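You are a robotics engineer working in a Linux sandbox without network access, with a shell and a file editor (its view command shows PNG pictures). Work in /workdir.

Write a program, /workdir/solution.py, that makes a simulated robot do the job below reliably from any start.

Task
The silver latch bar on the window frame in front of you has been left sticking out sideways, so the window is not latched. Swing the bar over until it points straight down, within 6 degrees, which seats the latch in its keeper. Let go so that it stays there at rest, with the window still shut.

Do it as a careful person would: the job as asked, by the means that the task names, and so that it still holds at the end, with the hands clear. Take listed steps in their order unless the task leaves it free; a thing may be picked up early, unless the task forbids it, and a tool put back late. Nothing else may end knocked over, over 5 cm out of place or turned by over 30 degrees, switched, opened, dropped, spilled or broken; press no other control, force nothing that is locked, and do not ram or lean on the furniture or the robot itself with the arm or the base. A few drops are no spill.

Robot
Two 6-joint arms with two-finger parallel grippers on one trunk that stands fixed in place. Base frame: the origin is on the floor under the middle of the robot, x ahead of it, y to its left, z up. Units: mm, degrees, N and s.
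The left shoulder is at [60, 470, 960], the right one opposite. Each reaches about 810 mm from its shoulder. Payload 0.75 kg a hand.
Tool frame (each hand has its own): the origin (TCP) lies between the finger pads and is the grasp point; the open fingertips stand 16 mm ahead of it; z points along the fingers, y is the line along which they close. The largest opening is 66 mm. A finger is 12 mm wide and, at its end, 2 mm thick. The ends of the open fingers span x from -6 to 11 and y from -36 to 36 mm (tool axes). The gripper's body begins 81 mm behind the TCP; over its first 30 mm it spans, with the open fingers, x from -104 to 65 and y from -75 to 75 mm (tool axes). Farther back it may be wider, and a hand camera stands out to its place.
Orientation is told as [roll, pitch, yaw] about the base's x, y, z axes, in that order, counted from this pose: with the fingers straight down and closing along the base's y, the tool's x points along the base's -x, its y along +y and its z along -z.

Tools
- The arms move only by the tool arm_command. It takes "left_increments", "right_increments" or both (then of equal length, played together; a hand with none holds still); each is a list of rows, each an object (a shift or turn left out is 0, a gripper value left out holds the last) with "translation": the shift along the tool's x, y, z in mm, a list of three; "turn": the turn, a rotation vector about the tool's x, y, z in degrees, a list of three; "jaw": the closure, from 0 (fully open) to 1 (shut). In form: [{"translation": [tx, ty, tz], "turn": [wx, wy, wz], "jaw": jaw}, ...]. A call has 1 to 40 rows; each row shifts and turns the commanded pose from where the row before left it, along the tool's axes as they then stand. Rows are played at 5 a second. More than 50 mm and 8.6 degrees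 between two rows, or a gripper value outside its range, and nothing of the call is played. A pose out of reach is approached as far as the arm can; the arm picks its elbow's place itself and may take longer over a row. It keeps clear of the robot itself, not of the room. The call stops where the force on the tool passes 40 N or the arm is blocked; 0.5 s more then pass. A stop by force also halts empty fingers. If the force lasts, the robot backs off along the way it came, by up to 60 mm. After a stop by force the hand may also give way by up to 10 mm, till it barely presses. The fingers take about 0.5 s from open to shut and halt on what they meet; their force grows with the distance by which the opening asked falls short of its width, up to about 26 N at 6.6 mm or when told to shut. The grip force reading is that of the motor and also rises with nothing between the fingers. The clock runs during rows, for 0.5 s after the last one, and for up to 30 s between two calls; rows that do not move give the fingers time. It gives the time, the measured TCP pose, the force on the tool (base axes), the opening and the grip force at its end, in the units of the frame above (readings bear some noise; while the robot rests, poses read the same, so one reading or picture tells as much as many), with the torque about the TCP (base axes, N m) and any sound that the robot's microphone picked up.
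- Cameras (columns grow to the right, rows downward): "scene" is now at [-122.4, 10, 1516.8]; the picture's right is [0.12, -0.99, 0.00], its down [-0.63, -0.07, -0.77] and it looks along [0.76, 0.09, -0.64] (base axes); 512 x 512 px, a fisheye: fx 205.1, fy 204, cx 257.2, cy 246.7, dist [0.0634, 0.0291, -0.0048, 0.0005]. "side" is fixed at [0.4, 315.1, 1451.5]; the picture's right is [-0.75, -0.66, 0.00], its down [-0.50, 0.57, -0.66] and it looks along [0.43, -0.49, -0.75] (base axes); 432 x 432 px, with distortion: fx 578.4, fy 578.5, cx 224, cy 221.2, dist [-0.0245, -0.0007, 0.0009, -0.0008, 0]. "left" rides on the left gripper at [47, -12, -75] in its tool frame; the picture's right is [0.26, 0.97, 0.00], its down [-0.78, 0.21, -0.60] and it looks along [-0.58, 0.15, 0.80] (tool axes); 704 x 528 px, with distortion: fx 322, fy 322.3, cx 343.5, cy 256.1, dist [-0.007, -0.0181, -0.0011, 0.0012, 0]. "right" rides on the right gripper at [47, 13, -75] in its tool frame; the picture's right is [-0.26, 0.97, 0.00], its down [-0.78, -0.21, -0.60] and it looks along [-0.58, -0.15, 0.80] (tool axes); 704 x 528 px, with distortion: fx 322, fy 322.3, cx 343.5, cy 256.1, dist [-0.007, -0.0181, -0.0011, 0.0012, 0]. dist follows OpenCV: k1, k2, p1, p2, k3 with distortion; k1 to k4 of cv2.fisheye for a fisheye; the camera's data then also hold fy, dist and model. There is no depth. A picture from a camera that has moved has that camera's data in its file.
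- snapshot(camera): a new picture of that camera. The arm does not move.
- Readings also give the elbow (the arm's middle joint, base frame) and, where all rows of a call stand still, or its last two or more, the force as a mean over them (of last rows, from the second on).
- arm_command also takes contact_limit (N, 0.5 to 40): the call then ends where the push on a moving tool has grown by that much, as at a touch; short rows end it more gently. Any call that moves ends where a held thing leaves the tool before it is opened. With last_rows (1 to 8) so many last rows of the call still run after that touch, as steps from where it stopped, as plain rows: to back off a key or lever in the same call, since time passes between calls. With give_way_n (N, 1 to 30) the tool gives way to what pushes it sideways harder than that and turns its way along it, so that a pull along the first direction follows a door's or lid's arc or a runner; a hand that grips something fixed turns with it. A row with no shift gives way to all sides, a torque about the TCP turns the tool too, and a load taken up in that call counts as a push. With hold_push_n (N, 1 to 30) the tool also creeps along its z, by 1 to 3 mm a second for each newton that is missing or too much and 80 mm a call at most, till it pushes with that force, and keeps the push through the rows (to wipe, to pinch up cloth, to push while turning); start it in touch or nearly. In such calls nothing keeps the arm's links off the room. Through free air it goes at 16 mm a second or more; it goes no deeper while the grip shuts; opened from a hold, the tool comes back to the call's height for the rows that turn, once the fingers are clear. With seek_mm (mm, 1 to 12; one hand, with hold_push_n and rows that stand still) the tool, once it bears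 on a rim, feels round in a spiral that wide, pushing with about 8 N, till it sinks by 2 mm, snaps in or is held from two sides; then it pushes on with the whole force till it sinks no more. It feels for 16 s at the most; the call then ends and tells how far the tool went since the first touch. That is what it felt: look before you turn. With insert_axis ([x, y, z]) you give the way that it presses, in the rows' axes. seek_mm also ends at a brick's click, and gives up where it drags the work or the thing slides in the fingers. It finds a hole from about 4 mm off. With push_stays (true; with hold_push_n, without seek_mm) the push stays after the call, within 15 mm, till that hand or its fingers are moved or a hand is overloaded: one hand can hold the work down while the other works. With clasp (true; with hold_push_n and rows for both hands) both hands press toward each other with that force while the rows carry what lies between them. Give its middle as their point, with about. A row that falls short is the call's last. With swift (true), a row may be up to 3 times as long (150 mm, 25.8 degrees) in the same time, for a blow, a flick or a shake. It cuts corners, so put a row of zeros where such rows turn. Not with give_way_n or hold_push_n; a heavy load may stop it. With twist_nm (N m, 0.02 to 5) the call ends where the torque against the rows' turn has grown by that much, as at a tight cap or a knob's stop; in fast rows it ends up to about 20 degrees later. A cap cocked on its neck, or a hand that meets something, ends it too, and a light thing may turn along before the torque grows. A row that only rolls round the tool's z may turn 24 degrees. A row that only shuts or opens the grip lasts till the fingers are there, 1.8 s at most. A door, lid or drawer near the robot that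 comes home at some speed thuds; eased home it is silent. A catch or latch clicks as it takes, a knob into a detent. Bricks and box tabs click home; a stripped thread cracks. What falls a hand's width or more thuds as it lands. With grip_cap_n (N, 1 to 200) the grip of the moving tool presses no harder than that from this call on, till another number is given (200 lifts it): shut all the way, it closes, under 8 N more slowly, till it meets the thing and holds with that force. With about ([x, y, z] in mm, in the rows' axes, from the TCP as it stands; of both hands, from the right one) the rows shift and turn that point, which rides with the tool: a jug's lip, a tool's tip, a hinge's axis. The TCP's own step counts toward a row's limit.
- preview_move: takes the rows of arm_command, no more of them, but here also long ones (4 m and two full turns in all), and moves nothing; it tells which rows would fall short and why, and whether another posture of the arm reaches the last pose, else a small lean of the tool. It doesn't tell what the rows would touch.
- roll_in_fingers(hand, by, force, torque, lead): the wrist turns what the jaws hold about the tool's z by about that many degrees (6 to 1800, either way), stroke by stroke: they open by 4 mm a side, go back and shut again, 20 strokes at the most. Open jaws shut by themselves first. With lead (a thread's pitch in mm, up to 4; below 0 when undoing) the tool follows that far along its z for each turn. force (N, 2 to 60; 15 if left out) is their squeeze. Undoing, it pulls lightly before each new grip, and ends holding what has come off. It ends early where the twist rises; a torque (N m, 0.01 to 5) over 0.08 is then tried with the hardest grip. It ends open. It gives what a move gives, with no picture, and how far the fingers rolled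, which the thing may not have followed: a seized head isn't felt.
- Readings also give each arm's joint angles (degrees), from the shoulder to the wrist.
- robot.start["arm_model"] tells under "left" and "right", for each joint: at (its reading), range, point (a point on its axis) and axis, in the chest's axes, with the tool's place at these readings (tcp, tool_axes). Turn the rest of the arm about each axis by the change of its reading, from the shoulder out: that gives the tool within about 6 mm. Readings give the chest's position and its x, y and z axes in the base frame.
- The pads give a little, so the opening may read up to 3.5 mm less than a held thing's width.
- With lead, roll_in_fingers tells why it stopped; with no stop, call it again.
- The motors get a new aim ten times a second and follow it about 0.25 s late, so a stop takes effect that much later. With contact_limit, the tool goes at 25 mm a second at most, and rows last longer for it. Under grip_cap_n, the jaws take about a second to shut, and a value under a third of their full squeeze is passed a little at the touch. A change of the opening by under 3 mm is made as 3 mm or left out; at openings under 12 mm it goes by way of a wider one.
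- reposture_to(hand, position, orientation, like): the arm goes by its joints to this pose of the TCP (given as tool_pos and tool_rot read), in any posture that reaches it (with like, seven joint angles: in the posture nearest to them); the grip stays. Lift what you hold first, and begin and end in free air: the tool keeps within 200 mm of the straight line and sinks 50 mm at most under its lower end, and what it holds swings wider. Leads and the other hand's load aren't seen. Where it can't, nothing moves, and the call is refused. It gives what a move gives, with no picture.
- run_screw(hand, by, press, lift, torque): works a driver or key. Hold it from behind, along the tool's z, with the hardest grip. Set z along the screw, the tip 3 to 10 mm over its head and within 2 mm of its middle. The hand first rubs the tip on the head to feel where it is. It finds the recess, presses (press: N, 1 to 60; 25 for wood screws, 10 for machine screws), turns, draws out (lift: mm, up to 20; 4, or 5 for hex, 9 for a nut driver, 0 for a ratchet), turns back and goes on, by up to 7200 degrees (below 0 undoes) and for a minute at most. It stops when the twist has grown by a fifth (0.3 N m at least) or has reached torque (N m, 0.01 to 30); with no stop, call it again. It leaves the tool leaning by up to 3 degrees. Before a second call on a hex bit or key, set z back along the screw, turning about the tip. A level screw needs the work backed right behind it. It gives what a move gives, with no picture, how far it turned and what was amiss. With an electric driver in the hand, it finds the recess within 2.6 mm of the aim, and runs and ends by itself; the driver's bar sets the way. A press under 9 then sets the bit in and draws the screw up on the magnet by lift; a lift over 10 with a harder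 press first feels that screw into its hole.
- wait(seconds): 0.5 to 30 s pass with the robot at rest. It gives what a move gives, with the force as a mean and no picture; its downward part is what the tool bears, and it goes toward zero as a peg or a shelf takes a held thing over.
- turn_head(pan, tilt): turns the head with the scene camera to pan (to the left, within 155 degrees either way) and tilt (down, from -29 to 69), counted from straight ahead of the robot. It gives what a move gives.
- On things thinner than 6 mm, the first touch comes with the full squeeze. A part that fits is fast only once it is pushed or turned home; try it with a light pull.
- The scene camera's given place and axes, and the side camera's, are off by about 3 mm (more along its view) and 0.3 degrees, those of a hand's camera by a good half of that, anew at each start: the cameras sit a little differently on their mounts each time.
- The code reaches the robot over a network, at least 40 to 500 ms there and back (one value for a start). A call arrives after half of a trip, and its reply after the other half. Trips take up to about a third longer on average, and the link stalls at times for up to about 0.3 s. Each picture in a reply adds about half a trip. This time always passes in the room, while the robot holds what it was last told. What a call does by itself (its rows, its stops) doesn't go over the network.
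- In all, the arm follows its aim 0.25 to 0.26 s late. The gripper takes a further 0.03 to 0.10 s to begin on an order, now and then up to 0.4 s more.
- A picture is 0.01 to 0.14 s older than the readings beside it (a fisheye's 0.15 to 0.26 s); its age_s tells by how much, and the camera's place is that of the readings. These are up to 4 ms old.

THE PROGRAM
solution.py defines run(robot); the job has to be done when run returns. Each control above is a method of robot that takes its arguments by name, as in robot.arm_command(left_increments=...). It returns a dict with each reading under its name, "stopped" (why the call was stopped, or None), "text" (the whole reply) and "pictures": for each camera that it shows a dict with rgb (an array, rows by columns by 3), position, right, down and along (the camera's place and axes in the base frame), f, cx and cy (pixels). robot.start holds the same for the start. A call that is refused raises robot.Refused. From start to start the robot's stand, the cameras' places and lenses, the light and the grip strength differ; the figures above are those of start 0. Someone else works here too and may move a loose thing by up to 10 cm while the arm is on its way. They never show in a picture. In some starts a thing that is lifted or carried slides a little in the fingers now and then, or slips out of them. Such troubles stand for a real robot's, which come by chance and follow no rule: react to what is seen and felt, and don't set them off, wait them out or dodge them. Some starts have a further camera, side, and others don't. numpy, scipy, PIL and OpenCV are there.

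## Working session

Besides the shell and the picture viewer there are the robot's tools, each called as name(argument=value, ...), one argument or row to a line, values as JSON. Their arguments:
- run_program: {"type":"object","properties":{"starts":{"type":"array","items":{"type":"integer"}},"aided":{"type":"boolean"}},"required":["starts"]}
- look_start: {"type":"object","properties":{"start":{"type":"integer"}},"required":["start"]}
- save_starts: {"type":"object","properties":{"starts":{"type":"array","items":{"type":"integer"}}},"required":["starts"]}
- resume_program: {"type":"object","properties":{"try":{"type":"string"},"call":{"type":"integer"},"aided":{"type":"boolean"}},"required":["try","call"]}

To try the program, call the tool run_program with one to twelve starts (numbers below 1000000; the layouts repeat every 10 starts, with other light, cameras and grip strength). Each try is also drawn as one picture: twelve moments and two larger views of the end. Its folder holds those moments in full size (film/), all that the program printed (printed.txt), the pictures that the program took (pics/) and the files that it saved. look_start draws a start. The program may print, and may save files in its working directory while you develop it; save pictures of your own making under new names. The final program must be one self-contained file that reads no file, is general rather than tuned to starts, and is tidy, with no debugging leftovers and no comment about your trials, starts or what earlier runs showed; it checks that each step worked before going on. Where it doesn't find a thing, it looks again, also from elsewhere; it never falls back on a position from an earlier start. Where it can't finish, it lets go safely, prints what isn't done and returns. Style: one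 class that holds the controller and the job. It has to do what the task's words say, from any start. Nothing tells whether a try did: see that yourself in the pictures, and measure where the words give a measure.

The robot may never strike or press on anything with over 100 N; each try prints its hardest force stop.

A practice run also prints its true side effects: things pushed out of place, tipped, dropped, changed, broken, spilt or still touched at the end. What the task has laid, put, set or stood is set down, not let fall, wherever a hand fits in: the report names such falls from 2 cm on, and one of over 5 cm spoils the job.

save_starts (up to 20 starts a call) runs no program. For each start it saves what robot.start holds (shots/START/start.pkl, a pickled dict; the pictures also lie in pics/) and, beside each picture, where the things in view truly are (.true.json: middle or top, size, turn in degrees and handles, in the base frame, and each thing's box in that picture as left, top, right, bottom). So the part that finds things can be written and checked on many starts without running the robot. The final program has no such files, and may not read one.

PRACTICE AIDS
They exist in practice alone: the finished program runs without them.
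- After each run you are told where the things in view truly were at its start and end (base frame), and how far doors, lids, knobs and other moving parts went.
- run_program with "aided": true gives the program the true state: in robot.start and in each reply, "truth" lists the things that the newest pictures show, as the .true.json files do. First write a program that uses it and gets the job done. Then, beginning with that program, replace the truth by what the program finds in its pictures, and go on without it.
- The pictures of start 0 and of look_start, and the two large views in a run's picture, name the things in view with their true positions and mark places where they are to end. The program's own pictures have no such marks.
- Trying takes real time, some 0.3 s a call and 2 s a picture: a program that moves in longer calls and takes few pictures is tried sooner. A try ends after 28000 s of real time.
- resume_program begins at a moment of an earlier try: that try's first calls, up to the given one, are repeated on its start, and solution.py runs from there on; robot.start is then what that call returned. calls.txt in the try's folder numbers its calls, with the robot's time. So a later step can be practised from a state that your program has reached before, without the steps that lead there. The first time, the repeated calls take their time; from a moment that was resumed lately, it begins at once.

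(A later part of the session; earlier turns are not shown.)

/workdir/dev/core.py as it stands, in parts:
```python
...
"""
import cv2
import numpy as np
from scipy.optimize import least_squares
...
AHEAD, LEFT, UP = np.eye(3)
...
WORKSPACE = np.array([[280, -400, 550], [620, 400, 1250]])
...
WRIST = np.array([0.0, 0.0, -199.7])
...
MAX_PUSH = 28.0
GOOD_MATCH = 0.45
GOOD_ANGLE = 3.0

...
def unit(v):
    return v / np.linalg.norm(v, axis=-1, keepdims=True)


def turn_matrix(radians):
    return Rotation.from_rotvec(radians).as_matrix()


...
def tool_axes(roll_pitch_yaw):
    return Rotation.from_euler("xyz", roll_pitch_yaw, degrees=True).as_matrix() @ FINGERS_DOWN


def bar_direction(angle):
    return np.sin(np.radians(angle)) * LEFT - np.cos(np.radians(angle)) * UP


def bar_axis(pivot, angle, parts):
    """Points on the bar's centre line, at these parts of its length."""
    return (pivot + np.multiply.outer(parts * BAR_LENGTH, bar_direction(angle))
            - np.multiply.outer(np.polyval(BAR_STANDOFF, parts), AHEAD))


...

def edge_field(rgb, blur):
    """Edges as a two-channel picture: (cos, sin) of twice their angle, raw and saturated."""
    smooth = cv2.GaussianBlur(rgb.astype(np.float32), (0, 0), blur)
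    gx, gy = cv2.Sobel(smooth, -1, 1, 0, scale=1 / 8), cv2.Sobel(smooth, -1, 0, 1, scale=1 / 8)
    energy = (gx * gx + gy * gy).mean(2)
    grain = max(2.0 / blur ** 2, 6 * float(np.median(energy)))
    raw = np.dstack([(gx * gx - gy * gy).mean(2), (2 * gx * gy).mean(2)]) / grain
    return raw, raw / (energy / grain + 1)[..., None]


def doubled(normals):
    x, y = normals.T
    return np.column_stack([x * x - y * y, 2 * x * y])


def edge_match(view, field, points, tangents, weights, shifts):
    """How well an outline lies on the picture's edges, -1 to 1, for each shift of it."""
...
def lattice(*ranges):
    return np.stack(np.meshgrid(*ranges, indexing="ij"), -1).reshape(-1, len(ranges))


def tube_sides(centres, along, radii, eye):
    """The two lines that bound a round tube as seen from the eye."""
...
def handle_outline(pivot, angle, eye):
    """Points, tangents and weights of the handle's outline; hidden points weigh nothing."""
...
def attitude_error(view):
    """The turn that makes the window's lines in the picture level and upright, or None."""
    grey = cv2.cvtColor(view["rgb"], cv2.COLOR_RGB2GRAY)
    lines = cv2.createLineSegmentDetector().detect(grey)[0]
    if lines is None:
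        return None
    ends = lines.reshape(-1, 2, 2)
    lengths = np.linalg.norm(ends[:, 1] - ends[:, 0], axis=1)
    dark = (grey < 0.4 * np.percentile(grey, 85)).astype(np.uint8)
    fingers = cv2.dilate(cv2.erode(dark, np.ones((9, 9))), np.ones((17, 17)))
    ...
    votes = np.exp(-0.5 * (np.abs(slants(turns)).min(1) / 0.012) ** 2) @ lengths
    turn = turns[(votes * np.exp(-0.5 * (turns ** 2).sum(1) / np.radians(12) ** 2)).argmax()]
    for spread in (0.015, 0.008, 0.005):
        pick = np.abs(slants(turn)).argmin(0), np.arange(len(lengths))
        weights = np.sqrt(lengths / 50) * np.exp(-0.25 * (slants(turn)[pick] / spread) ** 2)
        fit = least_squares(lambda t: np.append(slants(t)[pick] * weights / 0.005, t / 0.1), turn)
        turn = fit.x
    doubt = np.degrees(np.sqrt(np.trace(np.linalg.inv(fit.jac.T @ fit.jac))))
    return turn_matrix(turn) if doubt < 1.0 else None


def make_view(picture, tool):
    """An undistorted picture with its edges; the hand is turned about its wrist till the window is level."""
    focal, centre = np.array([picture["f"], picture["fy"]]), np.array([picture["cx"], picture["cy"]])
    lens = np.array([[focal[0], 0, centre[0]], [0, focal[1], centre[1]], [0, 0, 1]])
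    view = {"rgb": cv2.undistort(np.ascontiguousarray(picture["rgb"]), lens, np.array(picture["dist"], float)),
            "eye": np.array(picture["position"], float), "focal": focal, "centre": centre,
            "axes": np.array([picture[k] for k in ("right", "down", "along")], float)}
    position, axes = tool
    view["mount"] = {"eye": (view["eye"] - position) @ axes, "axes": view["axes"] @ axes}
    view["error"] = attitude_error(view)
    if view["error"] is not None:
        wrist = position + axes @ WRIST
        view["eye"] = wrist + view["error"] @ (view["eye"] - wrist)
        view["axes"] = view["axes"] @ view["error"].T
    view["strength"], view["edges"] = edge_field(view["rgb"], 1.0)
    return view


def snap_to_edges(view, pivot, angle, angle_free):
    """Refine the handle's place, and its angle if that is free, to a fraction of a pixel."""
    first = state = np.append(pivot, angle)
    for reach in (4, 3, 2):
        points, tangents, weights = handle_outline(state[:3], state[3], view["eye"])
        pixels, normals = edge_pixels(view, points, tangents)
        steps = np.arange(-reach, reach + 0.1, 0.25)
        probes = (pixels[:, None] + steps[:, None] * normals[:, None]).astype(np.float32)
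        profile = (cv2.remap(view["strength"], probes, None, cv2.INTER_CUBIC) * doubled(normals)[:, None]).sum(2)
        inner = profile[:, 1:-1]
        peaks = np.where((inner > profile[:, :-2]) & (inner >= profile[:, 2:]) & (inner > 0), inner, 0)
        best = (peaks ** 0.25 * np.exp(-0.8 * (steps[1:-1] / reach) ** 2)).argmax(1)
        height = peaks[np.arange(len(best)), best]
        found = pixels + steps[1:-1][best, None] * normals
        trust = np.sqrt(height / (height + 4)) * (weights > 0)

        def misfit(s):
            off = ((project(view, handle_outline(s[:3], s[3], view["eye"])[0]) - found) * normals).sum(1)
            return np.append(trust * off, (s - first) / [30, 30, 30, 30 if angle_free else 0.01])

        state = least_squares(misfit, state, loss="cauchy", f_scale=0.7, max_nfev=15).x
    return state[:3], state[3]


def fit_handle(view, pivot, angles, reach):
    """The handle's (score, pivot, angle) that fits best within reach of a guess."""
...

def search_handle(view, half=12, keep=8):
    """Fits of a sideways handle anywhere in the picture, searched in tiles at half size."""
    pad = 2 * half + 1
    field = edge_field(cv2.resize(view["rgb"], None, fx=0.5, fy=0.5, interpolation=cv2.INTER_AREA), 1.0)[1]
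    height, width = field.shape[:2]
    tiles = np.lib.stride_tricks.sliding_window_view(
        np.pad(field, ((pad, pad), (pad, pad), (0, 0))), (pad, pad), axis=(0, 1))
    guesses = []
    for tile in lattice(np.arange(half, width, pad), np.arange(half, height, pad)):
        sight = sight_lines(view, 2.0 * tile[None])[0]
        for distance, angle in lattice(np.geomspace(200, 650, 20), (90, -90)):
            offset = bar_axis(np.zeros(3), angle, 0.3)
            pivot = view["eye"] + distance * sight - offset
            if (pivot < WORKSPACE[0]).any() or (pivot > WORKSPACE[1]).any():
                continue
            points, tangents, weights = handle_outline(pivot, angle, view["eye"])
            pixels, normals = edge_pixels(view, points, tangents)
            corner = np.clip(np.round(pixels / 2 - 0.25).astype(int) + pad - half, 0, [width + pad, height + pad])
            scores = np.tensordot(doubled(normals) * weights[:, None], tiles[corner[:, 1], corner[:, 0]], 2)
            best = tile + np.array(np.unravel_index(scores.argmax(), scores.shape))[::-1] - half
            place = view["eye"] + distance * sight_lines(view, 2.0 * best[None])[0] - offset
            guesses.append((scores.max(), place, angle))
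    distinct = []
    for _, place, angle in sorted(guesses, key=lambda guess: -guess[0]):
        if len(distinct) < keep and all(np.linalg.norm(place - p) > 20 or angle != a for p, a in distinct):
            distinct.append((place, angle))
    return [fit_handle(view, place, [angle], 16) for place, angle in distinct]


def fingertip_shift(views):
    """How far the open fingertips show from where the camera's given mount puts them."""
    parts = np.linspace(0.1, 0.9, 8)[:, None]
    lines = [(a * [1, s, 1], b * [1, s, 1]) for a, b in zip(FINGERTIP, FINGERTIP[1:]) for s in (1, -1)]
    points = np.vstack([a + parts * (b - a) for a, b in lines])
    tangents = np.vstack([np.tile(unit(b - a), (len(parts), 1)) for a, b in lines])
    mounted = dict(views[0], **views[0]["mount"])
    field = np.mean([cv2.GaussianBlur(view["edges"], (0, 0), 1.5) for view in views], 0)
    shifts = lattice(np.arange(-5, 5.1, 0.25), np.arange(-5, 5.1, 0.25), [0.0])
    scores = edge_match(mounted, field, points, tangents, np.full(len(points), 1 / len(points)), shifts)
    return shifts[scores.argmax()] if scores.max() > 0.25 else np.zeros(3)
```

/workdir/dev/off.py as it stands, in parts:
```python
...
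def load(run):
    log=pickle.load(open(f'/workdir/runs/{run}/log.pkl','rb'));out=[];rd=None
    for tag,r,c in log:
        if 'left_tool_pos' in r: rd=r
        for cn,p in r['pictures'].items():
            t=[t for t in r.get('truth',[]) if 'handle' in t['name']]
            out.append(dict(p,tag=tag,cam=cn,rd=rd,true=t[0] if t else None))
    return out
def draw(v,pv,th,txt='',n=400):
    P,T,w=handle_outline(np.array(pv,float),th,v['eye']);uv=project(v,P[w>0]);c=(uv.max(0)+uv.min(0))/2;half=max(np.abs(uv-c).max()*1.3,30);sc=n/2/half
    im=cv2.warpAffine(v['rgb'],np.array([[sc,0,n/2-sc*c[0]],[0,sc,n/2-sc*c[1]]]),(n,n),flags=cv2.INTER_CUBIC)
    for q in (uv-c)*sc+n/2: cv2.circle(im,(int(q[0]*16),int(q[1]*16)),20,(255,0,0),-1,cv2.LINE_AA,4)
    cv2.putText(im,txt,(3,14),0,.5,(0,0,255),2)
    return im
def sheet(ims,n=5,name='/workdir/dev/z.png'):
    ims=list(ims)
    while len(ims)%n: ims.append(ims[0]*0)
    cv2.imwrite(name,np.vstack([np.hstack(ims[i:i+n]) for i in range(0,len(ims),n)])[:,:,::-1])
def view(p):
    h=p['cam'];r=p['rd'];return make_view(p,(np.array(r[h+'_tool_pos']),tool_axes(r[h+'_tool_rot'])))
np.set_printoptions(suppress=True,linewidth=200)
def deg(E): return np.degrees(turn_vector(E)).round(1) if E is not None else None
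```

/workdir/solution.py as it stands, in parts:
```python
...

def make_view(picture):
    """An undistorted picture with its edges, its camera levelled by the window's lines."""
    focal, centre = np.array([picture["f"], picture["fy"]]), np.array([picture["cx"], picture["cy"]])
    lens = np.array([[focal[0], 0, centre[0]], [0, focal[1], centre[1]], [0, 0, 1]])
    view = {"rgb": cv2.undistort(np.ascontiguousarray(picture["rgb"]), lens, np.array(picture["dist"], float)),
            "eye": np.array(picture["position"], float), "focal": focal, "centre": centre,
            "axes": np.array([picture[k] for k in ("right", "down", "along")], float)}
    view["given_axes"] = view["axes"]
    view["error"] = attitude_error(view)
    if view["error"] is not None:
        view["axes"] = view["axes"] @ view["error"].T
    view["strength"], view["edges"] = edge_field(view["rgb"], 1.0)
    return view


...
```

```bash
cd /workdir/dev; cat > t6.py <<'E'
from off import *
import time
from multiprocessing import Pool
def one(s):
    out=[];ims=[]
    for p in load(s)[:2]:
        t=time.time();v=view(p);pv=np.array(p['true']['pivot'])
        F=sorted(search_handle(v),key=lambda f:-f[0])
        out.append('%s %-6s %.1fs %s'%(s[4:],p['cam'],time.time()-t,' '.join('%.2f%s%s'%(sc,'+' if a>0 else '-',(q-pv).round().astype(int).tolist()) for sc,q,a in F[:4])));ims.append(draw(v,F[0][1],F[0][2],'%s %.2f'%(s,F[0][0]),320))
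    return out,ims
if __name__=='__main__':
    R=Pool(2).map(one,[f'004_start{s}' for s in range(3)]+[f'005_start{s}' for s in range(3,15)])
    for o,_ in R: print('\n'.join(o))
    sheet(sum([r[1] for r in R],[]),6)
E
time OMP_NUM_THREADS=1 python3 t6.py
```

```text
start0 left   2.6s 0.56+[22, -25, -25] 0.56+[3, 3, -1] 0.56+[3, 4, -1] 0.56+[91, -123, -107]
start0 right  3.0s 0.76+[-8, 1, -3] 0.76+[-8, 1, -2] 0.70+[40, 32, -61] 0.68+[59, 45, -85]
start1 left   2.5s 0.68+[23, -3, -6] 0.59+[87, -91, -97] 0.59+[87, -90, -96] 0.58+[76, -73, -79]
start1 right  2.2s 0.75+[26, 54, -61] 0.75+[23, 51, -57] 0.75+[24, 53, -59] 0.75+[23, 51, -57]
start2 left   3.2s 0.65+[6, -11, -11] 0.63+[52, -86, -77] 0.63+[52, -86, -77] 0.62+[67, -116, -101]
start2 right  2.6s 0.71+[35, 42, -67] 0.67+[36, 38, -70] 0.67+[36, 38, -70] 0.67+[47, 55, -87]
start3 left   4.0s 0.61+[12, -7, -4] 0.58+[54, -64, -52] 0.54-[-87, 321, 52] 0.54+[79, -95, -78]
start3 right  3.2s 0.80+[5, 3, -4] 0.80+[5, 3, -4] 0.80+[5, 3, -4] 0.67+[72, 41, -81]
start4 left   2.4s 0.62+[64, -84, -85] 0.60+[58, -74, -75] 0.59+[58, -74, -75] 0.57+[49, -60, -61]
start4 right  3.1s 0.73+[39, 39, -49] 0.73+[39, 40, -51] 0.73+[41, 42, -53] 0.69+[50, 47, -67]
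start5 left   2.7s 0.66+[64, -76, -76] 0.65+[80, -105, -102] 0.65+[82, -108, -105] 0.64+[62, -71, -72]
start5 right  3.1s 0.79+[9, -5, 3] 0.78+[8, -6, 4] 0.75+[7, -7, 6] 0.73+[50, 31, -57]
start6 left   2.3s 0.61+[-4, -10, 0] 0.61-[-30, 258, -60] 0.60+[7, -26, -14] 0.58+[24, -48, -32]
start6 right  2.7s 0.77+[8, -1, -2] 0.77+[7, -1, -2] 0.77+[8, -1, -2] 0.67+[17, 5, -13]
start7 left   2.4s 0.59+[39, -70, -72] 0.57+[36, -64, -66] 0.56+[54, -95, -97] 0.56+[54, -96, -98]
start7 right  2.6s 0.78+[4, 1, -3] 0.78+[4, 1, -3] 0.74+[39, 43, -55] 0.74+[38, 41, -52]
start8 left   2.6s 0.70+[9, 0, -2] 0.65+[17, -15, -15] 0.65+[51, -70, -61] 0.65+[52, -71, -62]
start8 right  2.5s 0.77+[8, -2, -2] 0.77+[8, -2, -2] 0.77+[8, -2, -1] 0.68+[50, 32, -65]
start9 left   4.2s 0.55+[63, -83, -69] 0.54+[63, -83, -69] 0.53+[2, 0, 0] 0.53+[83, -115, -95]
start9 right  3.0s 0.75+[3, -7, 1] 0.74+[3, -7, 1] 0.65+[54, 25, -60] 0.65+[60, 28, -67]
start10 left   2.9s 0.59+[98, -141, -123] 0.58+[1, 0, -5] 0.58+[21, -31, -31] 0.57+[62, -83, -75]
start10 right  2.2s 0.75+[-7, 2, -3] 0.75+[-7, 1, -2] 0.75+[-7, 1, -2] 0.67+[48, 37, -69]
start11 left   2.7s 0.74+[17, -2, -2] 0.64+[42, -37, -38] 0.61+[65, -66, -69] 0.59+[80, -89, -92]
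start11 right  2.4s 0.74+[-10, 9, -2] 0.74+[25, 50, -53] 0.74+[26, 51, -55] 0.72+[-9, 9, -3]
start12 left   2.6s 0.68+[3, -9, -8] 0.67+[47, -83, -72] 0.67+[47, -83, -72] 0.66+[61, -111, -96]
start12 right  2.4s 0.73+[-9, 2, -1] 0.72+[-5, 1, 0] 0.72+[-6, 1, 0] 0.69+[31, 31, -57]
start13 left   2.6s 0.63+[9, -4, -3] 0.60+[19, -20, -16] 0.57-[-87, 322, 48] 0.57+[95, -119, -100]
start13 right  2.4s 0.79+[6, 4, -5] 0.79+[6, 4, -5] 0.79+[6, 4, -5] 0.64+[72, 42, -81]
start14 left   2.5s 0.66+[34, -47, -46] 0.63+[59, -83, -82] 0.63+[58, -82, -81] 0.62+[51, -70, -69]
start14 right  2.5s 0.73+[40, 45, -58] 0.73+[42, 48, -62] 0.70+[48, 55, -70] 0.67+[53, 62, -79]
real	0m44.440s
user	1m12.151s
sys	0m0.750s
```

View /workdir/dev/z.png

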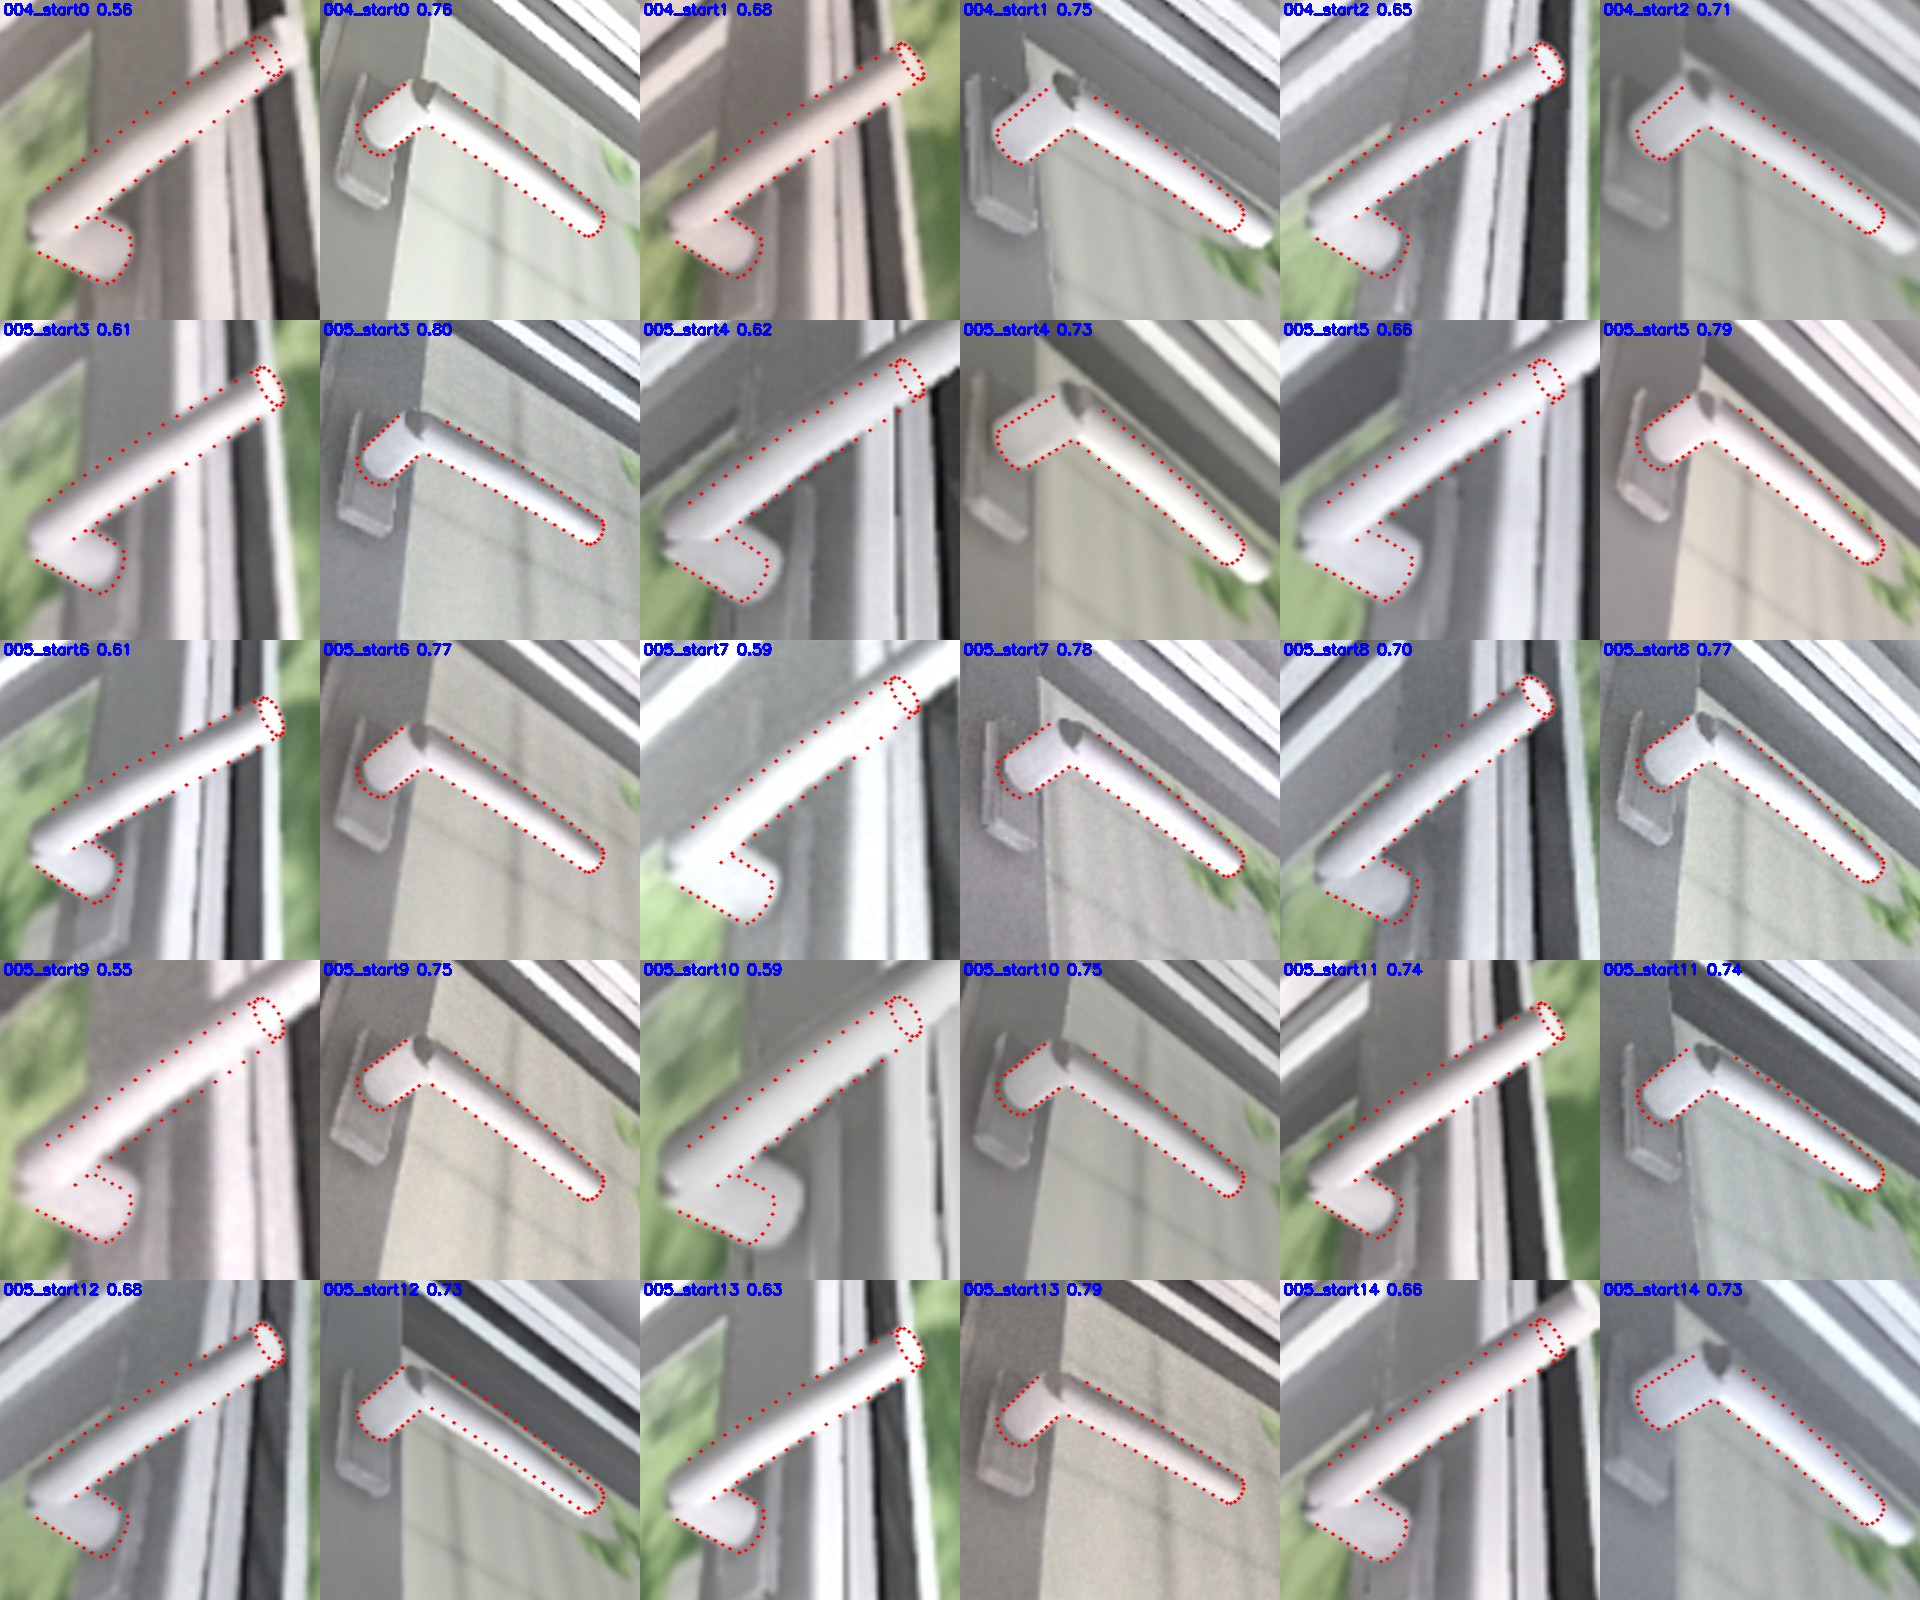

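```bash
cd /workdir/dev; cat > mkref.py <<'E'
from off import *
REF=[]
for s in range(3,15):
    g=None
    for p in load(f'005_start{s}'):
        v=view(p);pv=np.array(p['true']['pivot'])
        if p['cam']=='right': q=fit_handle(v,pv,[90],16)[1]
        else:
            sc,q,a=fit_handle(v,pv if g is None else g,[90],20 if g is None else 6)
            if p['tag'][:2] in('11','13') and np.linalg.norm(q-g)>4: continue
            g=q
        REF.append((s,p['tag'],{k:v[k] for k in('rgb','eye','focal','centre','axes')},q))
pickle.dump(REF,open('ref.pkl','wb'))
E
OMP_NUM_THREADS=1 python3 mkref.py; cat > t7.py <<'E'
from off import *
from multiprocessing import Pool
REF=pickle.load(open('ref.pkl','rb'))
def field(rgb,blur,sub,sg,post):
    smooth=cv2.GaussianBlur(rgb.astype(np.float32),(0,0),blur)
    gx,gy=cv2.Sobel(smooth,-1,1,0,scale=1/8),cv2.Sobel(smooth,-1,0,1,scale=1/8)
    e=(gx*gx+gy*gy).mean(2);grain=max(2/blur**2,6*float(np.median(e)))
    raw=np.dstack([(gx*gx-gy*gy).mean(2),(2*gx*gy).mean(2)])
    if sub=='none': f=raw/(e+grain)[...,None]
    elif sub=='mag':
        m=np.sqrt(e);k=np.maximum(m-cv2.GaussianBlur(m,(0,0),sg),0)**2
        f=raw/(e+1e-6)[...,None]*(k/(k+grain*.25))[...,None]
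    elif sub=='lap':
        d=cv2.GaussianBlur(smooth,(0,0),sg)
        gx=gx-cv2.Sobel(d,-1,1,0,scale=1/8);gy=gy-cv2.Sobel(d,-1,0,1,scale=1/8)
        e2=(gx*gx+gy*gy).mean(2);f=np.dstack([(gx*gx-gy*gy).mean(2),(2*gx*gy).mean(2)])/(e2+grain*.4)[...,None]
    elif sub=='nms':
        m=np.sqrt(e);a=.5*np.arctan2(raw[...,1],raw[...,0]);Y,X=np.indices(e.shape,dtype=np.float32);dx,dy=sg*np.cos(a),sg*np.sin(a)
        side=(cv2.remap(m,X+dx,Y+dy,1)+cv2.remap(m,X-dx,Y-dy,1))/2
        k=np.maximum(m-side,0)**2;f=raw/(e+1e-6)[...,None]*(k/(k+grain*.25))[...,None]
    elif sub=='nmx':
        m=np.sqrt(e);a=.5*np.arctan2(raw[...,1],raw[...,0]);Y,X=np.indices(e.shape,dtype=np.float32);dx,dy=sg*np.cos(a),sg*np.sin(a)
        side=np.maximum(cv2.remap(m,X+dx,Y+dy,1),cv2.remap(m,X-dx,Y-dy,1))
        k=np.maximum(m-side,0)**2;f=raw/(e+1e-6)[...,None]*(k/(k+grain*.1))[...,None]
    return cv2.GaussianBlur(f,(0,0),post) if post else f
def outl(q,eye,neg):
    P,T,w=handle_outline(q,90,eye)
    if neg:
        parts=np.linspace(1.06,1.25,4);c=bar_axis(q,90,parts);al=unit(bar_axis(q,90,parts+.01)-c)
        P=np.vstack([P,tube_sides(c,al,np.full(4,7.),eye)]);T=np.vstack([T,al,al]);w=np.r_[w,np.full(8,-neg/8)]
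    return P,T,w
def ev(cfg):
    res={}
    for s,tag,v,q in REF:
        f=field(v['rgb'],*cfg[:4]);sight=bar_axis(q,90,.1)-v['eye'];D=np.linalg.norm(sight);u=unit(sight);a=unit(np.cross(u,AHEAD+UP));st=D/322
        g=lattice(np.arange(-6,6.1)*st,np.arange(-6,6.1)*st,np.arange(-40,141,4.))
        sc=edge_match(v,f,*outl(q,v['eye'],cfg[4]),g@np.array([a,np.cross(u,a),u]))
        t=sc[np.abs(g[:,2])<=8].max();o=sc[np.abs(g[:,2])>=24].max();res.setdefault(tag,[]).append((t,(t-o)/t))
    return str(cfg)+' '+' | '.join('%s %.2f/%.2f m %.2f/%.2f'%(k[:3],np.min(np.array(r)[:,0]),np.mean(np.array(r)[:,0]),np.min(np.array(r)[:,1]),np.mean(np.array(r)[:,1])) for k,r in res.items())
if __name__=='__main__':
    C=[(1,'none',0,0,0),(1,'none',0,0,.15),(1,'mag',2.5,0,0),(1,'lap',2,0,0),(1,'nms',2,0,0),(1,'nms',2,0,.15),(1,'nmx',2,0,0),(1,'nmx',2,0,.15),(1,'nmx',2.5,0,.15),(1,'nmx',2,.6,.15),(.7,'nmx',2,0,.15),(.7,'nms',2,0,.15)]
    print('\n'.join(Pool(2).map(ev,C)))
E
time OMP_NUM_THREADS=1 python3 t7.py
```

```text
(1, 'none', 0, 0, 0) 3_l 0.53/0.65 m -0.17/0.01 | 4_r 0.75/0.80 m 0.00/0.09 | 7_l 0.68/0.74 m -0.06/0.02 | 9_l 0.70/0.79 m -0.05/0.07 | 11_ 0.47/0.68 m -0.33/-0.04 | 13_ 0.59/0.73 m -0.21/-0.01
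(1, 'none', 0, 0, 0.15) 3_l 0.52/0.64 m -0.09/0.03 | 4_r 0.69/0.78 m 0.04/0.12 | 7_l 0.68/0.73 m -0.08/0.02 | 9_l 0.69/0.77 m -0.04/0.06 | 11_ 0.40/0.64 m -0.29/-0.06 | 13_ 0.57/0.70 m -0.19/0.00
(1, 'mag', 2.5, 0, 0) 3_l 0.41/0.52 m -0.29/-0.08 | 4_r 0.52/0.65 m -0.24/0.02 | 7_l 0.49/0.63 m -0.23/-0.00 | 9_l 0.57/0.70 m -0.07/0.11 | 11_ 0.36/0.58 m -0.45/0.03 | 13_ 0.42/0.62 m -0.37/0.09
(1, 'lap', 2, 0, 0) 3_l 0.54/0.65 m -0.01/0.07 | 4_r 0.75/0.84 m 0.12/0.16 | 7_l 0.57/0.72 m 0.03/0.12 | 9_l 0.69/0.78 m 0.12/0.17 | 11_ 0.50/0.67 m 0.01/0.11 | 13_ 0.50/0.67 m -0.02/0.11
(1, 'nms', 2, 0, 0) 3_l 0.42/0.54 m -0.31/-0.04 | 4_r 0.52/0.66 m -0.27/-0.02 | 7_l 0.57/0.67 m -0.06/0.07 | 9_l 0.62/0.74 m 0.04/0.17 | 11_ 0.40/0.61 m -0.45/0.02 | 13_ 0.46/0.65 m -0.34/0.08
(1, 'nms', 2, 0, 0.15) 3_l 0.40/0.53 m -0.22/0.02 | 4_r 0.52/0.65 m -0.11/0.09 | 7_l 0.56/0.67 m -0.00/0.12 | 9_l 0.61/0.73 m 0.08/0.19 | 11_ 0.37/0.58 m -0.43/0.01 | 13_ 0.46/0.64 m -0.30/0.11
(1, 'nmx', 2, 0, 0) 3_l 0.38/0.50 m -0.16/0.08 | 4_r 0.47/0.61 m -0.21/0.05 | 7_l 0.49/0.62 m -0.11/0.13 | 9_l 0.54/0.66 m 0.04/0.22 | 11_ 0.32/0.53 m -0.41/0.09 | 13_ 0.41/0.57 m -0.17/0.17
(1, 'nmx', 2, 0, 0.15) 3_l 0.37/0.49 m -0.18/0.11 | 4_r 0.45/0.60 m -0.12/0.11 | 7_l 0.49/0.62 m -0.07/0.18 | 9_l 0.53/0.65 m 0.05/0.25 | 11_ 0.30/0.52 m -0.41/0.09 | 13_ 0.41/0.57 m -0.12/0.20
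(1, 'nmx', 2.5, 0, 0.15) 3_l 0.38/0.50 m -0.26/0.03 | 4_r 0.48/0.60 m -0.09/0.08 | 7_l 0.49/0.63 m -0.15/0.12 | 9_l 0.54/0.68 m -0.05/0.19 | 11_ 0.33/0.54 m -0.45/0.03 | 13_ 0.44/0.59 m -0.26/0.11
(1, 'nmx', 2, 0.6, 0.15) 3_l 0.30/0.40 m -0.15/0.10 | 4_r 0.38/0.50 m -0.07/0.12 | 7_l 0.40/0.51 m -0.03/0.19 | 9_l 0.45/0.54 m 0.08/0.26 | 11_ 0.25/0.43 m -0.38/0.11 | 13_ 0.35/0.48 m -0.09/0.21
(0.7, 'nmx', 2, 0, 0.15) 3_l 0.38/0.51 m -0.14/0.12 | 4_r 0.46/0.61 m -0.07/0.14 | 7_l 0.53/0.64 m 0.03/0.20 | 9_l 0.56/0.67 m 0.11/0.26 | 11_ 0.33/0.54 m -0.36/0.10 | 13_ 0.43/0.57 m -0.10/0.19
(0.7, 'nms', 2, 0, 0.15) 3_l 0.42/0.54 m -0.15/0.05 | 4_r 0.50/0.65 m -0.14/0.11 | 7_l 0.58/0.68 m 0.05/0.16 | 9_l 0.63/0.74 m 0.12/0.22 | 11_ 0.38/0.59 m -0.37/0.04 | 13_ 0.47/0.64 m -0.22/0.13
real	0m31.371s
user	0m54.938s
sys	0m0.830s
```

```bash
cd /workdir/dev; python3 - <<'E'
s=open('t7.py').read()
s=s.replace("    elif sub=='nms':","""    elif isinstance(sub,float):
        b=smooth-cv2.GaussianBlur(smooth,(0,0),sg)
        gx,gy=cv2.Sobel(b,-1,1,0,scale=1/8),cv2.Sobel(b,-1,0,1,scale=1/8)
        e2=(gx*gx+gy*gy).mean(2);f=np.dstack([(gx*gx-gy*gy).mean(2),(2*gx*gy).mean(2)])/(e2+max(.05,sub*np.median(e2)))[...,None]
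    elif sub=='nms':""")
import re
s=re.sub(r"    C=\[.*","    C=[(1,'lap',2,0,.15),(1,'lap',1.3,0,.15),(1,3.,2,0,.15),(1,8.,2,0,.15),(1,3.,1.2,0,.15),(1,8.,1.2,0,.15),(.7,3.,1.2,0,.15),(.7,8.,1.2,0,.15),(.7,3.,2,0,.15),(1,3.,1.2,0,0),(1,3.,1.2,0,.3),(1,20.,1.2,0,.15)]",s)
open('t7.py','w').write(s)
E
time OMP_NUM_THREADS=1 python3 t7.py
```

```text
(1, 'lap', 2, 0, 0.15) 3_l 0.54/0.65 m -0.01/0.08 | 4_r 0.72/0.81 m 0.13/0.20 | 7_l 0.57/0.71 m 0.03/0.12 | 9_l 0.67/0.76 m 0.12/0.18 | 11_ 0.44/0.63 m 0.03/0.11 | 13_ 0.46/0.65 m -0.10/0.12
(1, 'lap', 1.3, 0, 0.15) 3_l 0.48/0.60 m 0.02/0.12 | 4_r 0.65/0.75 m 0.16/0.22 | 7_l 0.52/0.67 m 0.09/0.16 | 9_l 0.58/0.69 m 0.12/0.22 | 11_ 0.35/0.55 m 0.06/0.17 | 13_ 0.36/0.57 m -0.03/0.16
(1, 3.0, 2, 0, 0.15) 3_l 0.56/0.67 m -0.02/0.08 | 4_r 0.76/0.83 m 0.11/0.18 | 7_l 0.59/0.73 m 0.01/0.09 | 9_l 0.70/0.78 m 0.10/0.14 | 11_ 0.47/0.66 m -0.01/0.07 | 13_ 0.52/0.68 m -0.10/0.08
(1, 8.0, 2, 0, 0.15) 3_l 0.52/0.65 m -0.02/0.08 | 4_r 0.71/0.80 m 0.12/0.20 | 7_l 0.55/0.70 m 0.04/0.12 | 9_l 0.66/0.75 m 0.13/0.18 | 11_ 0.43/0.63 m 0.03/0.11 | 13_ 0.45/0.65 m -0.09/0.12
(1, 3.0, 1.2, 0, 0.15) 3_l 0.54/0.65 m 0.03/0.09 | 4_r 0.74/0.81 m 0.10/0.18 | 7_l 0.59/0.73 m 0.01/0.11 | 9_l 0.68/0.77 m 0.07/0.16 | 11_ 0.44/0.65 m -0.02/0.08 | 13_ 0.50/0.66 m -0.02/0.09
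(1, 8.0, 1.2, 0, 0.15) 3_l 0.50/0.63 m 0.02/0.10 | 4_r 0.70/0.78 m 0.12/0.20 | 7_l 0.54/0.70 m 0.02/0.14 | 9_l 0.62/0.73 m 0.08/0.19 | 11_ 0.39/0.61 m 0.04/0.12 | 13_ 0.42/0.62 m -0.03/0.12
(0.7, 3.0, 1.2, 0, 0.15) 3_l 0.52/0.62 m 0.03/0.10 | 4_r 0.69/0.79 m 0.10/0.18 | 7_l 0.57/0.72 m 0.04/0.12 | 9_l 0.64/0.74 m 0.04/0.16 | 11_ 0.41/0.62 m -0.01/0.10 | 13_ 0.48/0.63 m -0.01/0.08
(0.7, 8.0, 1.2, 0, 0.15) 3_l 0.48/0.60 m 0.06/0.12 | 4_r 0.66/0.75 m 0.11/0.21 | 7_l 0.51/0.68 m 0.06/0.14 | 9_l 0.56/0.70 m 0.04/0.18 | 11_ 0.36/0.58 m 0.03/0.12 | 13_ 0.39/0.59 m 0.00/0.10
(0.7, 3.0, 2, 0, 0.15) 3_l 0.54/0.66 m -0.01/0.09 | 4_r 0.75/0.82 m 0.09/0.18 | 7_l 0.59/0.73 m 0.02/0.12 | 9_l 0.68/0.77 m 0.07/0.16 | 11_ 0.44/0.65 m -0.01/0.08 | 13_ 0.50/0.66 m -0.06/0.09
(1, 3.0, 1.2, 0, 0) 3_l 0.53/0.65 m 0.03/0.08 | 4_r 0.78/0.84 m 0.10/0.16 | 7_l 0.59/0.74 m 0.02/0.11 | 9_l 0.70/0.79 m 0.06/0.15 | 11_ 0.50/0.69 m 0.04/0.09 | 13_ 0.54/0.69 m 0.00/0.09
(1, 3.0, 1.2, 0, 0.3) 3_l 0.51/0.66 m -0.05/0.05 | 4_r 0.68/0.79 m 0.03/0.18 | 7_l 0.59/0.72 m -0.03/0.09 | 9_l 0.66/0.75 m 0.05/0.14 | 11_ 0.38/0.61 m -0.14/0.05 | 13_ 0.47/0.64 m -0.12/0.08
(1, 20.0, 1.2, 0, 0.15) 3_l 0.45/0.59 m 0.02/0.12 | 4_r 0.63/0.73 m 0.15/0.23 | 7_l 0.47/0.65 m 0.07/0.17 | 9_l 0.51/0.67 m 0.10/0.22 | 11_ 0.32/0.55 m 0.06/0.16 | 13_ 0.34/0.57 m -0.02/0.16
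real	0m42.401s
user	1m10.319s
sys	0m4.934s
```

```bash
cd /workdir/dev; cp core.py core_v1.py; cp job.py job_v1.py; python3 - <<'E'
s=open('core.py').read()
def rep(a,b,new):
    global s
    i=s.index(a);j=s.index(b,i) if b else len(s);s=s[:i]+new+s[j:]
rep("def edge_field","def doubled",'''def edge_field(rgb):
    """Sharp edges as a two-channel picture: (cos, sin) of twice their angle, raw and saturated."""
    smooth = cv2.GaussianBlur(rgb.astype(np.float32), (0, 0), 1.0)
    detail = smooth - cv2.GaussianBlur(smooth, (0, 0), 1.2)
    gx, gy = cv2.Sobel(detail, -1, 1, 0, scale=1 / 8), cv2.Sobel(detail, -1, 0, 1, scale=1 / 8)
    energy = (gx * gx + gy * gy).mean(2)
    grain = max(0.05, 10 * float(np.median(energy)))
    raw = np.dstack([(gx * gx - gy * gy).mean(2), (2 * gx * gy).mean(2)]) / grain
    return raw, raw / (energy / grain + 1)[..., None]


''')
s=s.replace("    return turn_matrix(turn) if doubt < 1.0 else None","    return turn if doubt < 1.0 else None")
s=s.replace('"""The turn that makes the window\'s lines','"""The turn vector that makes the window\'s lines')
rep("def make_view","def snap_to_edges",'''def make_view(picture):
    """An undistorted picture with its edges and its camera."""
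    focal, centre = np.array([picture["f"], picture["fy"]]), np.array([picture["cx"], picture["cy"]])
    lens = np.array([[focal[0], 0, centre[0]], [0, focal[1], centre[1]], [0, 0, 1]])
    rgb = cv2.undistort(np.ascontiguousarray(picture["rgb"]), lens, np.array(picture["dist"], float))
    strength, edges = edge_field(rgb)
    return {"rgb": rgb, "strength": strength, "edges": edges, "focal": focal, "centre": centre,
            "eye": np.array(picture["position"], float),
            "axes": np.array([picture[k] for k in ("right", "down", "along")], float)}


''')
rep("def search_handle","    pad = 2",'''def search_handle(view, half=12, keep=20):
    """Guesses (score, pivot, angle) at a sideways handle, from tiles of the picture at half size."""
''')
s=s.replace("interpolation=cv2.INTER_AREA), 1.0)[1]","interpolation=cv2.INTER_AREA))[1]")
rep("    distinct = []\n    for _, place, angle in sorted(guesses","def fingertip_shift",'''    return best_distinct(guesses, keep)


def best_distinct(guesses, keep):
    chosen = []
    for guess in sorted(guesses, key=lambda guess: -guess[0]):
        if all(np.linalg.norm(guess[1] - other[1]) > 25 or guess[2] != other[2] for other in chosen):
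            chosen.append(guess)
            if len(chosen) == keep:
                break
    return chosen


def cross_fits(views):
    """The handle's fit in each of two views, where their guesses' sight lines cross; or None."""
    corner = bar_axis(np.zeros(3), 0, 0.0)
    eyes = np.array([view["eye"] for view in views])
    crossings = []
    for first, second in product(*[view["guesses"] for view in views]):
        lines = unit(np.array([first[1], second[1]]) + corner - eyes)
        ranges = np.linalg.lstsq(lines.T * [1, -1], eyes[1] - eyes[0], rcond=None)[0]
        places = eyes + ranges[:, None] * lines - corner
        if first[2] == second[2] and in_workspace(places) and np.linalg.norm(places[0] - places[1]) < 40:
            crossings.append((first[0] + second[0], places, first[2]))
    pairs = [[fit_handle(view, place, [angle], 24) for view, place in zip(views, places)]
             for _, places, angle in best_distinct(crossings, 5)]
    pairs = [(a, b) for a, b in pairs if min(a[0], b[0]) > FAIR_MATCH and a[0] + b[0] > 2 * GOOD_MATCH
             and np.linalg.norm(a[1] - b[1]) < 50]
    return max(pairs, key=lambda pair: pair[0][0] + pair[1][0], default=None)


''')
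s=s.replace("if (pivot < WORKSPACE[0]).any() or (pivot > WORKSPACE[1]).any():","if not in_workspace(pivot):")
s=s.replace('''def bar_direction(angle):''','''def in_workspace(points):
    return bool(((points > WORKSPACE[0]) & (points < WORKSPACE[1])).all())


def bar_direction(angle):''')
s=s.replace("GOOD_MATCH = 0.45\n","FAIR_MATCH = 0.4\nGOOD_MATCH = 0.55\n")
s=s.replace("import cv2\n","from itertools import product\n\nimport cv2\n")
s=s.replace('''    mounted = dict(views[0], **views[0]["mount"])
''','')
s=s.replace("edge_match(mounted, field","edge_match(views[0], field")
s=s.replace('''"""How far the open fingertips show from where the camera's given mount puts them."""''','''"""How far the open fingertips show from where they should, in views given in tool axes."""''')
open('core.py','w').write(s)
s=open('off.py').read()
i=s.index('def view(p)');j=s.index('np.set_print')
s=s[:i]+'''def view(p):
    h=p['cam'];r=p['rd'];v=make_view(p);P,A=np.array(r[h+'_tool_pos']),tool_axes(r[h+'_tool_rot'])
    v['mounted']=dict(v,eye=(v['eye']-P)@A,axes=v['axes']@A)
    e=attitude_error(v);v['error']=E=turn_matrix(e if e is not None else np.zeros(3));w=P+A@WRIST
    v['eye']=w+E@(v['eye']-w);v['axes']=v['axes']@E.T;return v
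'''+s[j:]
open('off.py','w').write(s)
E
cat > t6.py <<'E'
from off import *
import time
from multiprocessing import Pool
def one(s):
    t=time.time();P=load(s);V=[view(p) for p in P[:2]];pv=np.array(P[0]['true']['pivot'])
    for v in V: v['guesses']=search_handle(v)
    F=cross_fits(V);o='%s %.1fs '%(s[4:],time.time()-t)
    if F is None: return o+'none',[]
    o+=' '.join('%.2f %s'%(sc,(q-pv).round(1)) for sc,q,a in F);g=F[0][1];W=[V[0]['mounted']]
    for p in P[2:]:
        if p['cam']=='left' and p['true']['now']>89.9 and s[:3]=='005':
            v=view(p);sc,q,a=fit_handle(v,g,[90],10);o+=' | %.2f %s'%(sc,(q-pv).round(1));W.append(v['mounted'])
    return o+' tips %s'%fingertip_shift(W)[:2],[draw(v,f[1],f[2],'%s %.2f'%(s,f[0]),320) for v,f in zip(V,F)]
if __name__=='__main__':
    R=Pool(2).map(one,[f'004_start{s}' for s in range(3)]+[f'005_start{s}' for s in range(3,15)])
    for o,_ in R: print(o)
    sheet(sum([r[1] for r in R],[]),6)
E
time OMP_NUM_THREADS=1 python3 t6.py
```

```text
start0 4.1s 0.60 [ 3.3  2.8 -1.9] 0.83 [-7.1  2.1 -3.9] tips [2.5  0.75]
start1 4.0s 0.63 [22.3 -2.2 -5.6] 0.79 [-8.9 11.6 -8.3] tips [-3.75  2.5 ]
start2 4.1s 0.65 [  6.5 -10.8 -11.1] 0.74 [-5.4  3.2 -4.9] tips [-1.5 -0.5]
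start3 3.8s 0.60 [12.  -6.6 -3.5] 0.84 [ 5.4  3.6 -4.6] | 0.72 [ 9.8 -9.  -2.5] | 0.78 [ 8.6 -7.1 -1.1] | 0.66 [ 8.2 -7.2 -0.6] | 0.71 [ 7.8 -9.3 -0.6] tips [-2.75  0.5 ]
start4 4.1s 0.60 [ 7.7 -3.  -2.8] 0.82 [ 6.3 -1.3 -1.1] | 0.67 [ 7.1 -2.  -2.2] | 0.79 [ 6.3 -2.9 -1.8] | 0.62 [ 6.1 -6.2 -1.5] | 0.65 [ 5.4 -5.2 -1.8] tips [0.5 2. ]
start5 4.3s 0.65 [15.6  2.4 -7.7] 0.86 [11.2 -3.  -1.4] | 0.68 [13.5  2.8 -3.1] | 0.64 [13.3  3.6 -2.2] | 0.76 [14.1  4.2 -2.4] | 0.67 [13.4  5.2 -0.4] tips [-0.75  1.  ]
start6 4.1s 0.61 [ -3.  -10.4  -0.5] 0.82 [ 8.4 -0.6 -2.6] | 0.77 [ -1.1 -10.   -2.9] | 0.77 [ -1.8 -10.8  -3.4] | 0.11 [  5.8 -22.    1. ] | 0.17 [-5.1 -9.7 -1. ] tips [ 0.75 -4.  ]
start7 3.9s 0.53 [-3.  -5.3 -7.1] 0.73 [ 4.   1.3 -3.4] | 0.66 [-3.5 -9.1 -1.9] | 0.67 [-7.1 -9.5 -0.9] | 0.43 [ -5.9 -12.   -3.3] | 0.43 [-6.2 -8.3 -2.3] tips [-3.  -0.5]
start8 4.2s 0.63 [ 9.1  0.4 -1.8] 0.79 [ 8.2 -1.3 -2.5] | 0.71 [ 7.8  0.9 -2.4] | 0.68 [ 7.5  0.9 -2.5] | 0.61 [11.   1.5 -2.9] | 0.40 [17.7  5.2 -3. ] tips [ 0.75 -2.  ]
start9 4.2s 0.46 [ 13.3 -17.8 -14.5] 0.75 [ 3.6 -6.3  0.5] | 0.52 [ 2.1 -1.8 -0.8] | 0.59 [ 1.7 -5.7 -2.1] | 0.39 [ 1.5 -8.1 -4.9] | 0.54 [ 0.6 -0.1 -0.3] tips [-0.25  0.75]
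start10 4.0s 0.62 [ 2.4 -2.3 -6.4] 0.86 [-6.3  1.9 -3.3] | 0.82 [-0.4 -1.  -5.2] | 0.81 [-0.6  0.6 -3.9] | 0.68 [-0.8  1.1 -3. ] | 0.57 [-0.2  0.9 -3.2] tips [ 0.5  -4.25]
start11 4.2s 0.69 [16.9 -2.1 -2.4] 0.75 [-8.2 10.1 -3.6] | 0.66 [15.3 -2.1 -2.5] | 0.76 [15.5 -2.9 -3.1] | 0.80 [14.8 -3.  -2.6] | 0.69 [14.4 -2.2 -2.1] tips [-0.75 -2.25]
start12 4.1s 0.66 [ 2.9 -9.  -7.3] 0.87 [-5.5  1.4 -0.3] | 0.66 [ 4.6 -9.1 -5. ] | 0.75 [ 3.3 -8.7 -3.8] | 0.52 [ 5.2 -7.8 -4.5] | 0.63 [ 2.9 -8.5 -4.6] tips [-1.  -1.5]
start13 3.8s 0.63 [ 9.8 -4.6 -3.4] 0.78 [ 6.5  4.8 -6.1] | 0.70 [ 7.7 -5.2 -3.7] | 0.75 [ 8.4 -6.6 -4.4] | 0.68 [ 7.7 -3.  -2.1] | 0.67 [ 6.2 -2.5 -2.2] tips [ 0.   -0.75]
start14 4.3s 0.73 [ 6.8 -7.2 -5.1] 0.72 [ 4.6  0.2 -3.9] | 0.81 [ 4.8 -7.2 -2.6] | 0.77 [  5.1 -11.3  -4.1] | 0.66 [ 3.4 -7.5 -1.9] | 0.65 [ 3.8 -8.8 -2. ] tips [-2.   -1.25]
real	0m36.140s
user	1m6.546s
sys	0m0.681s
```

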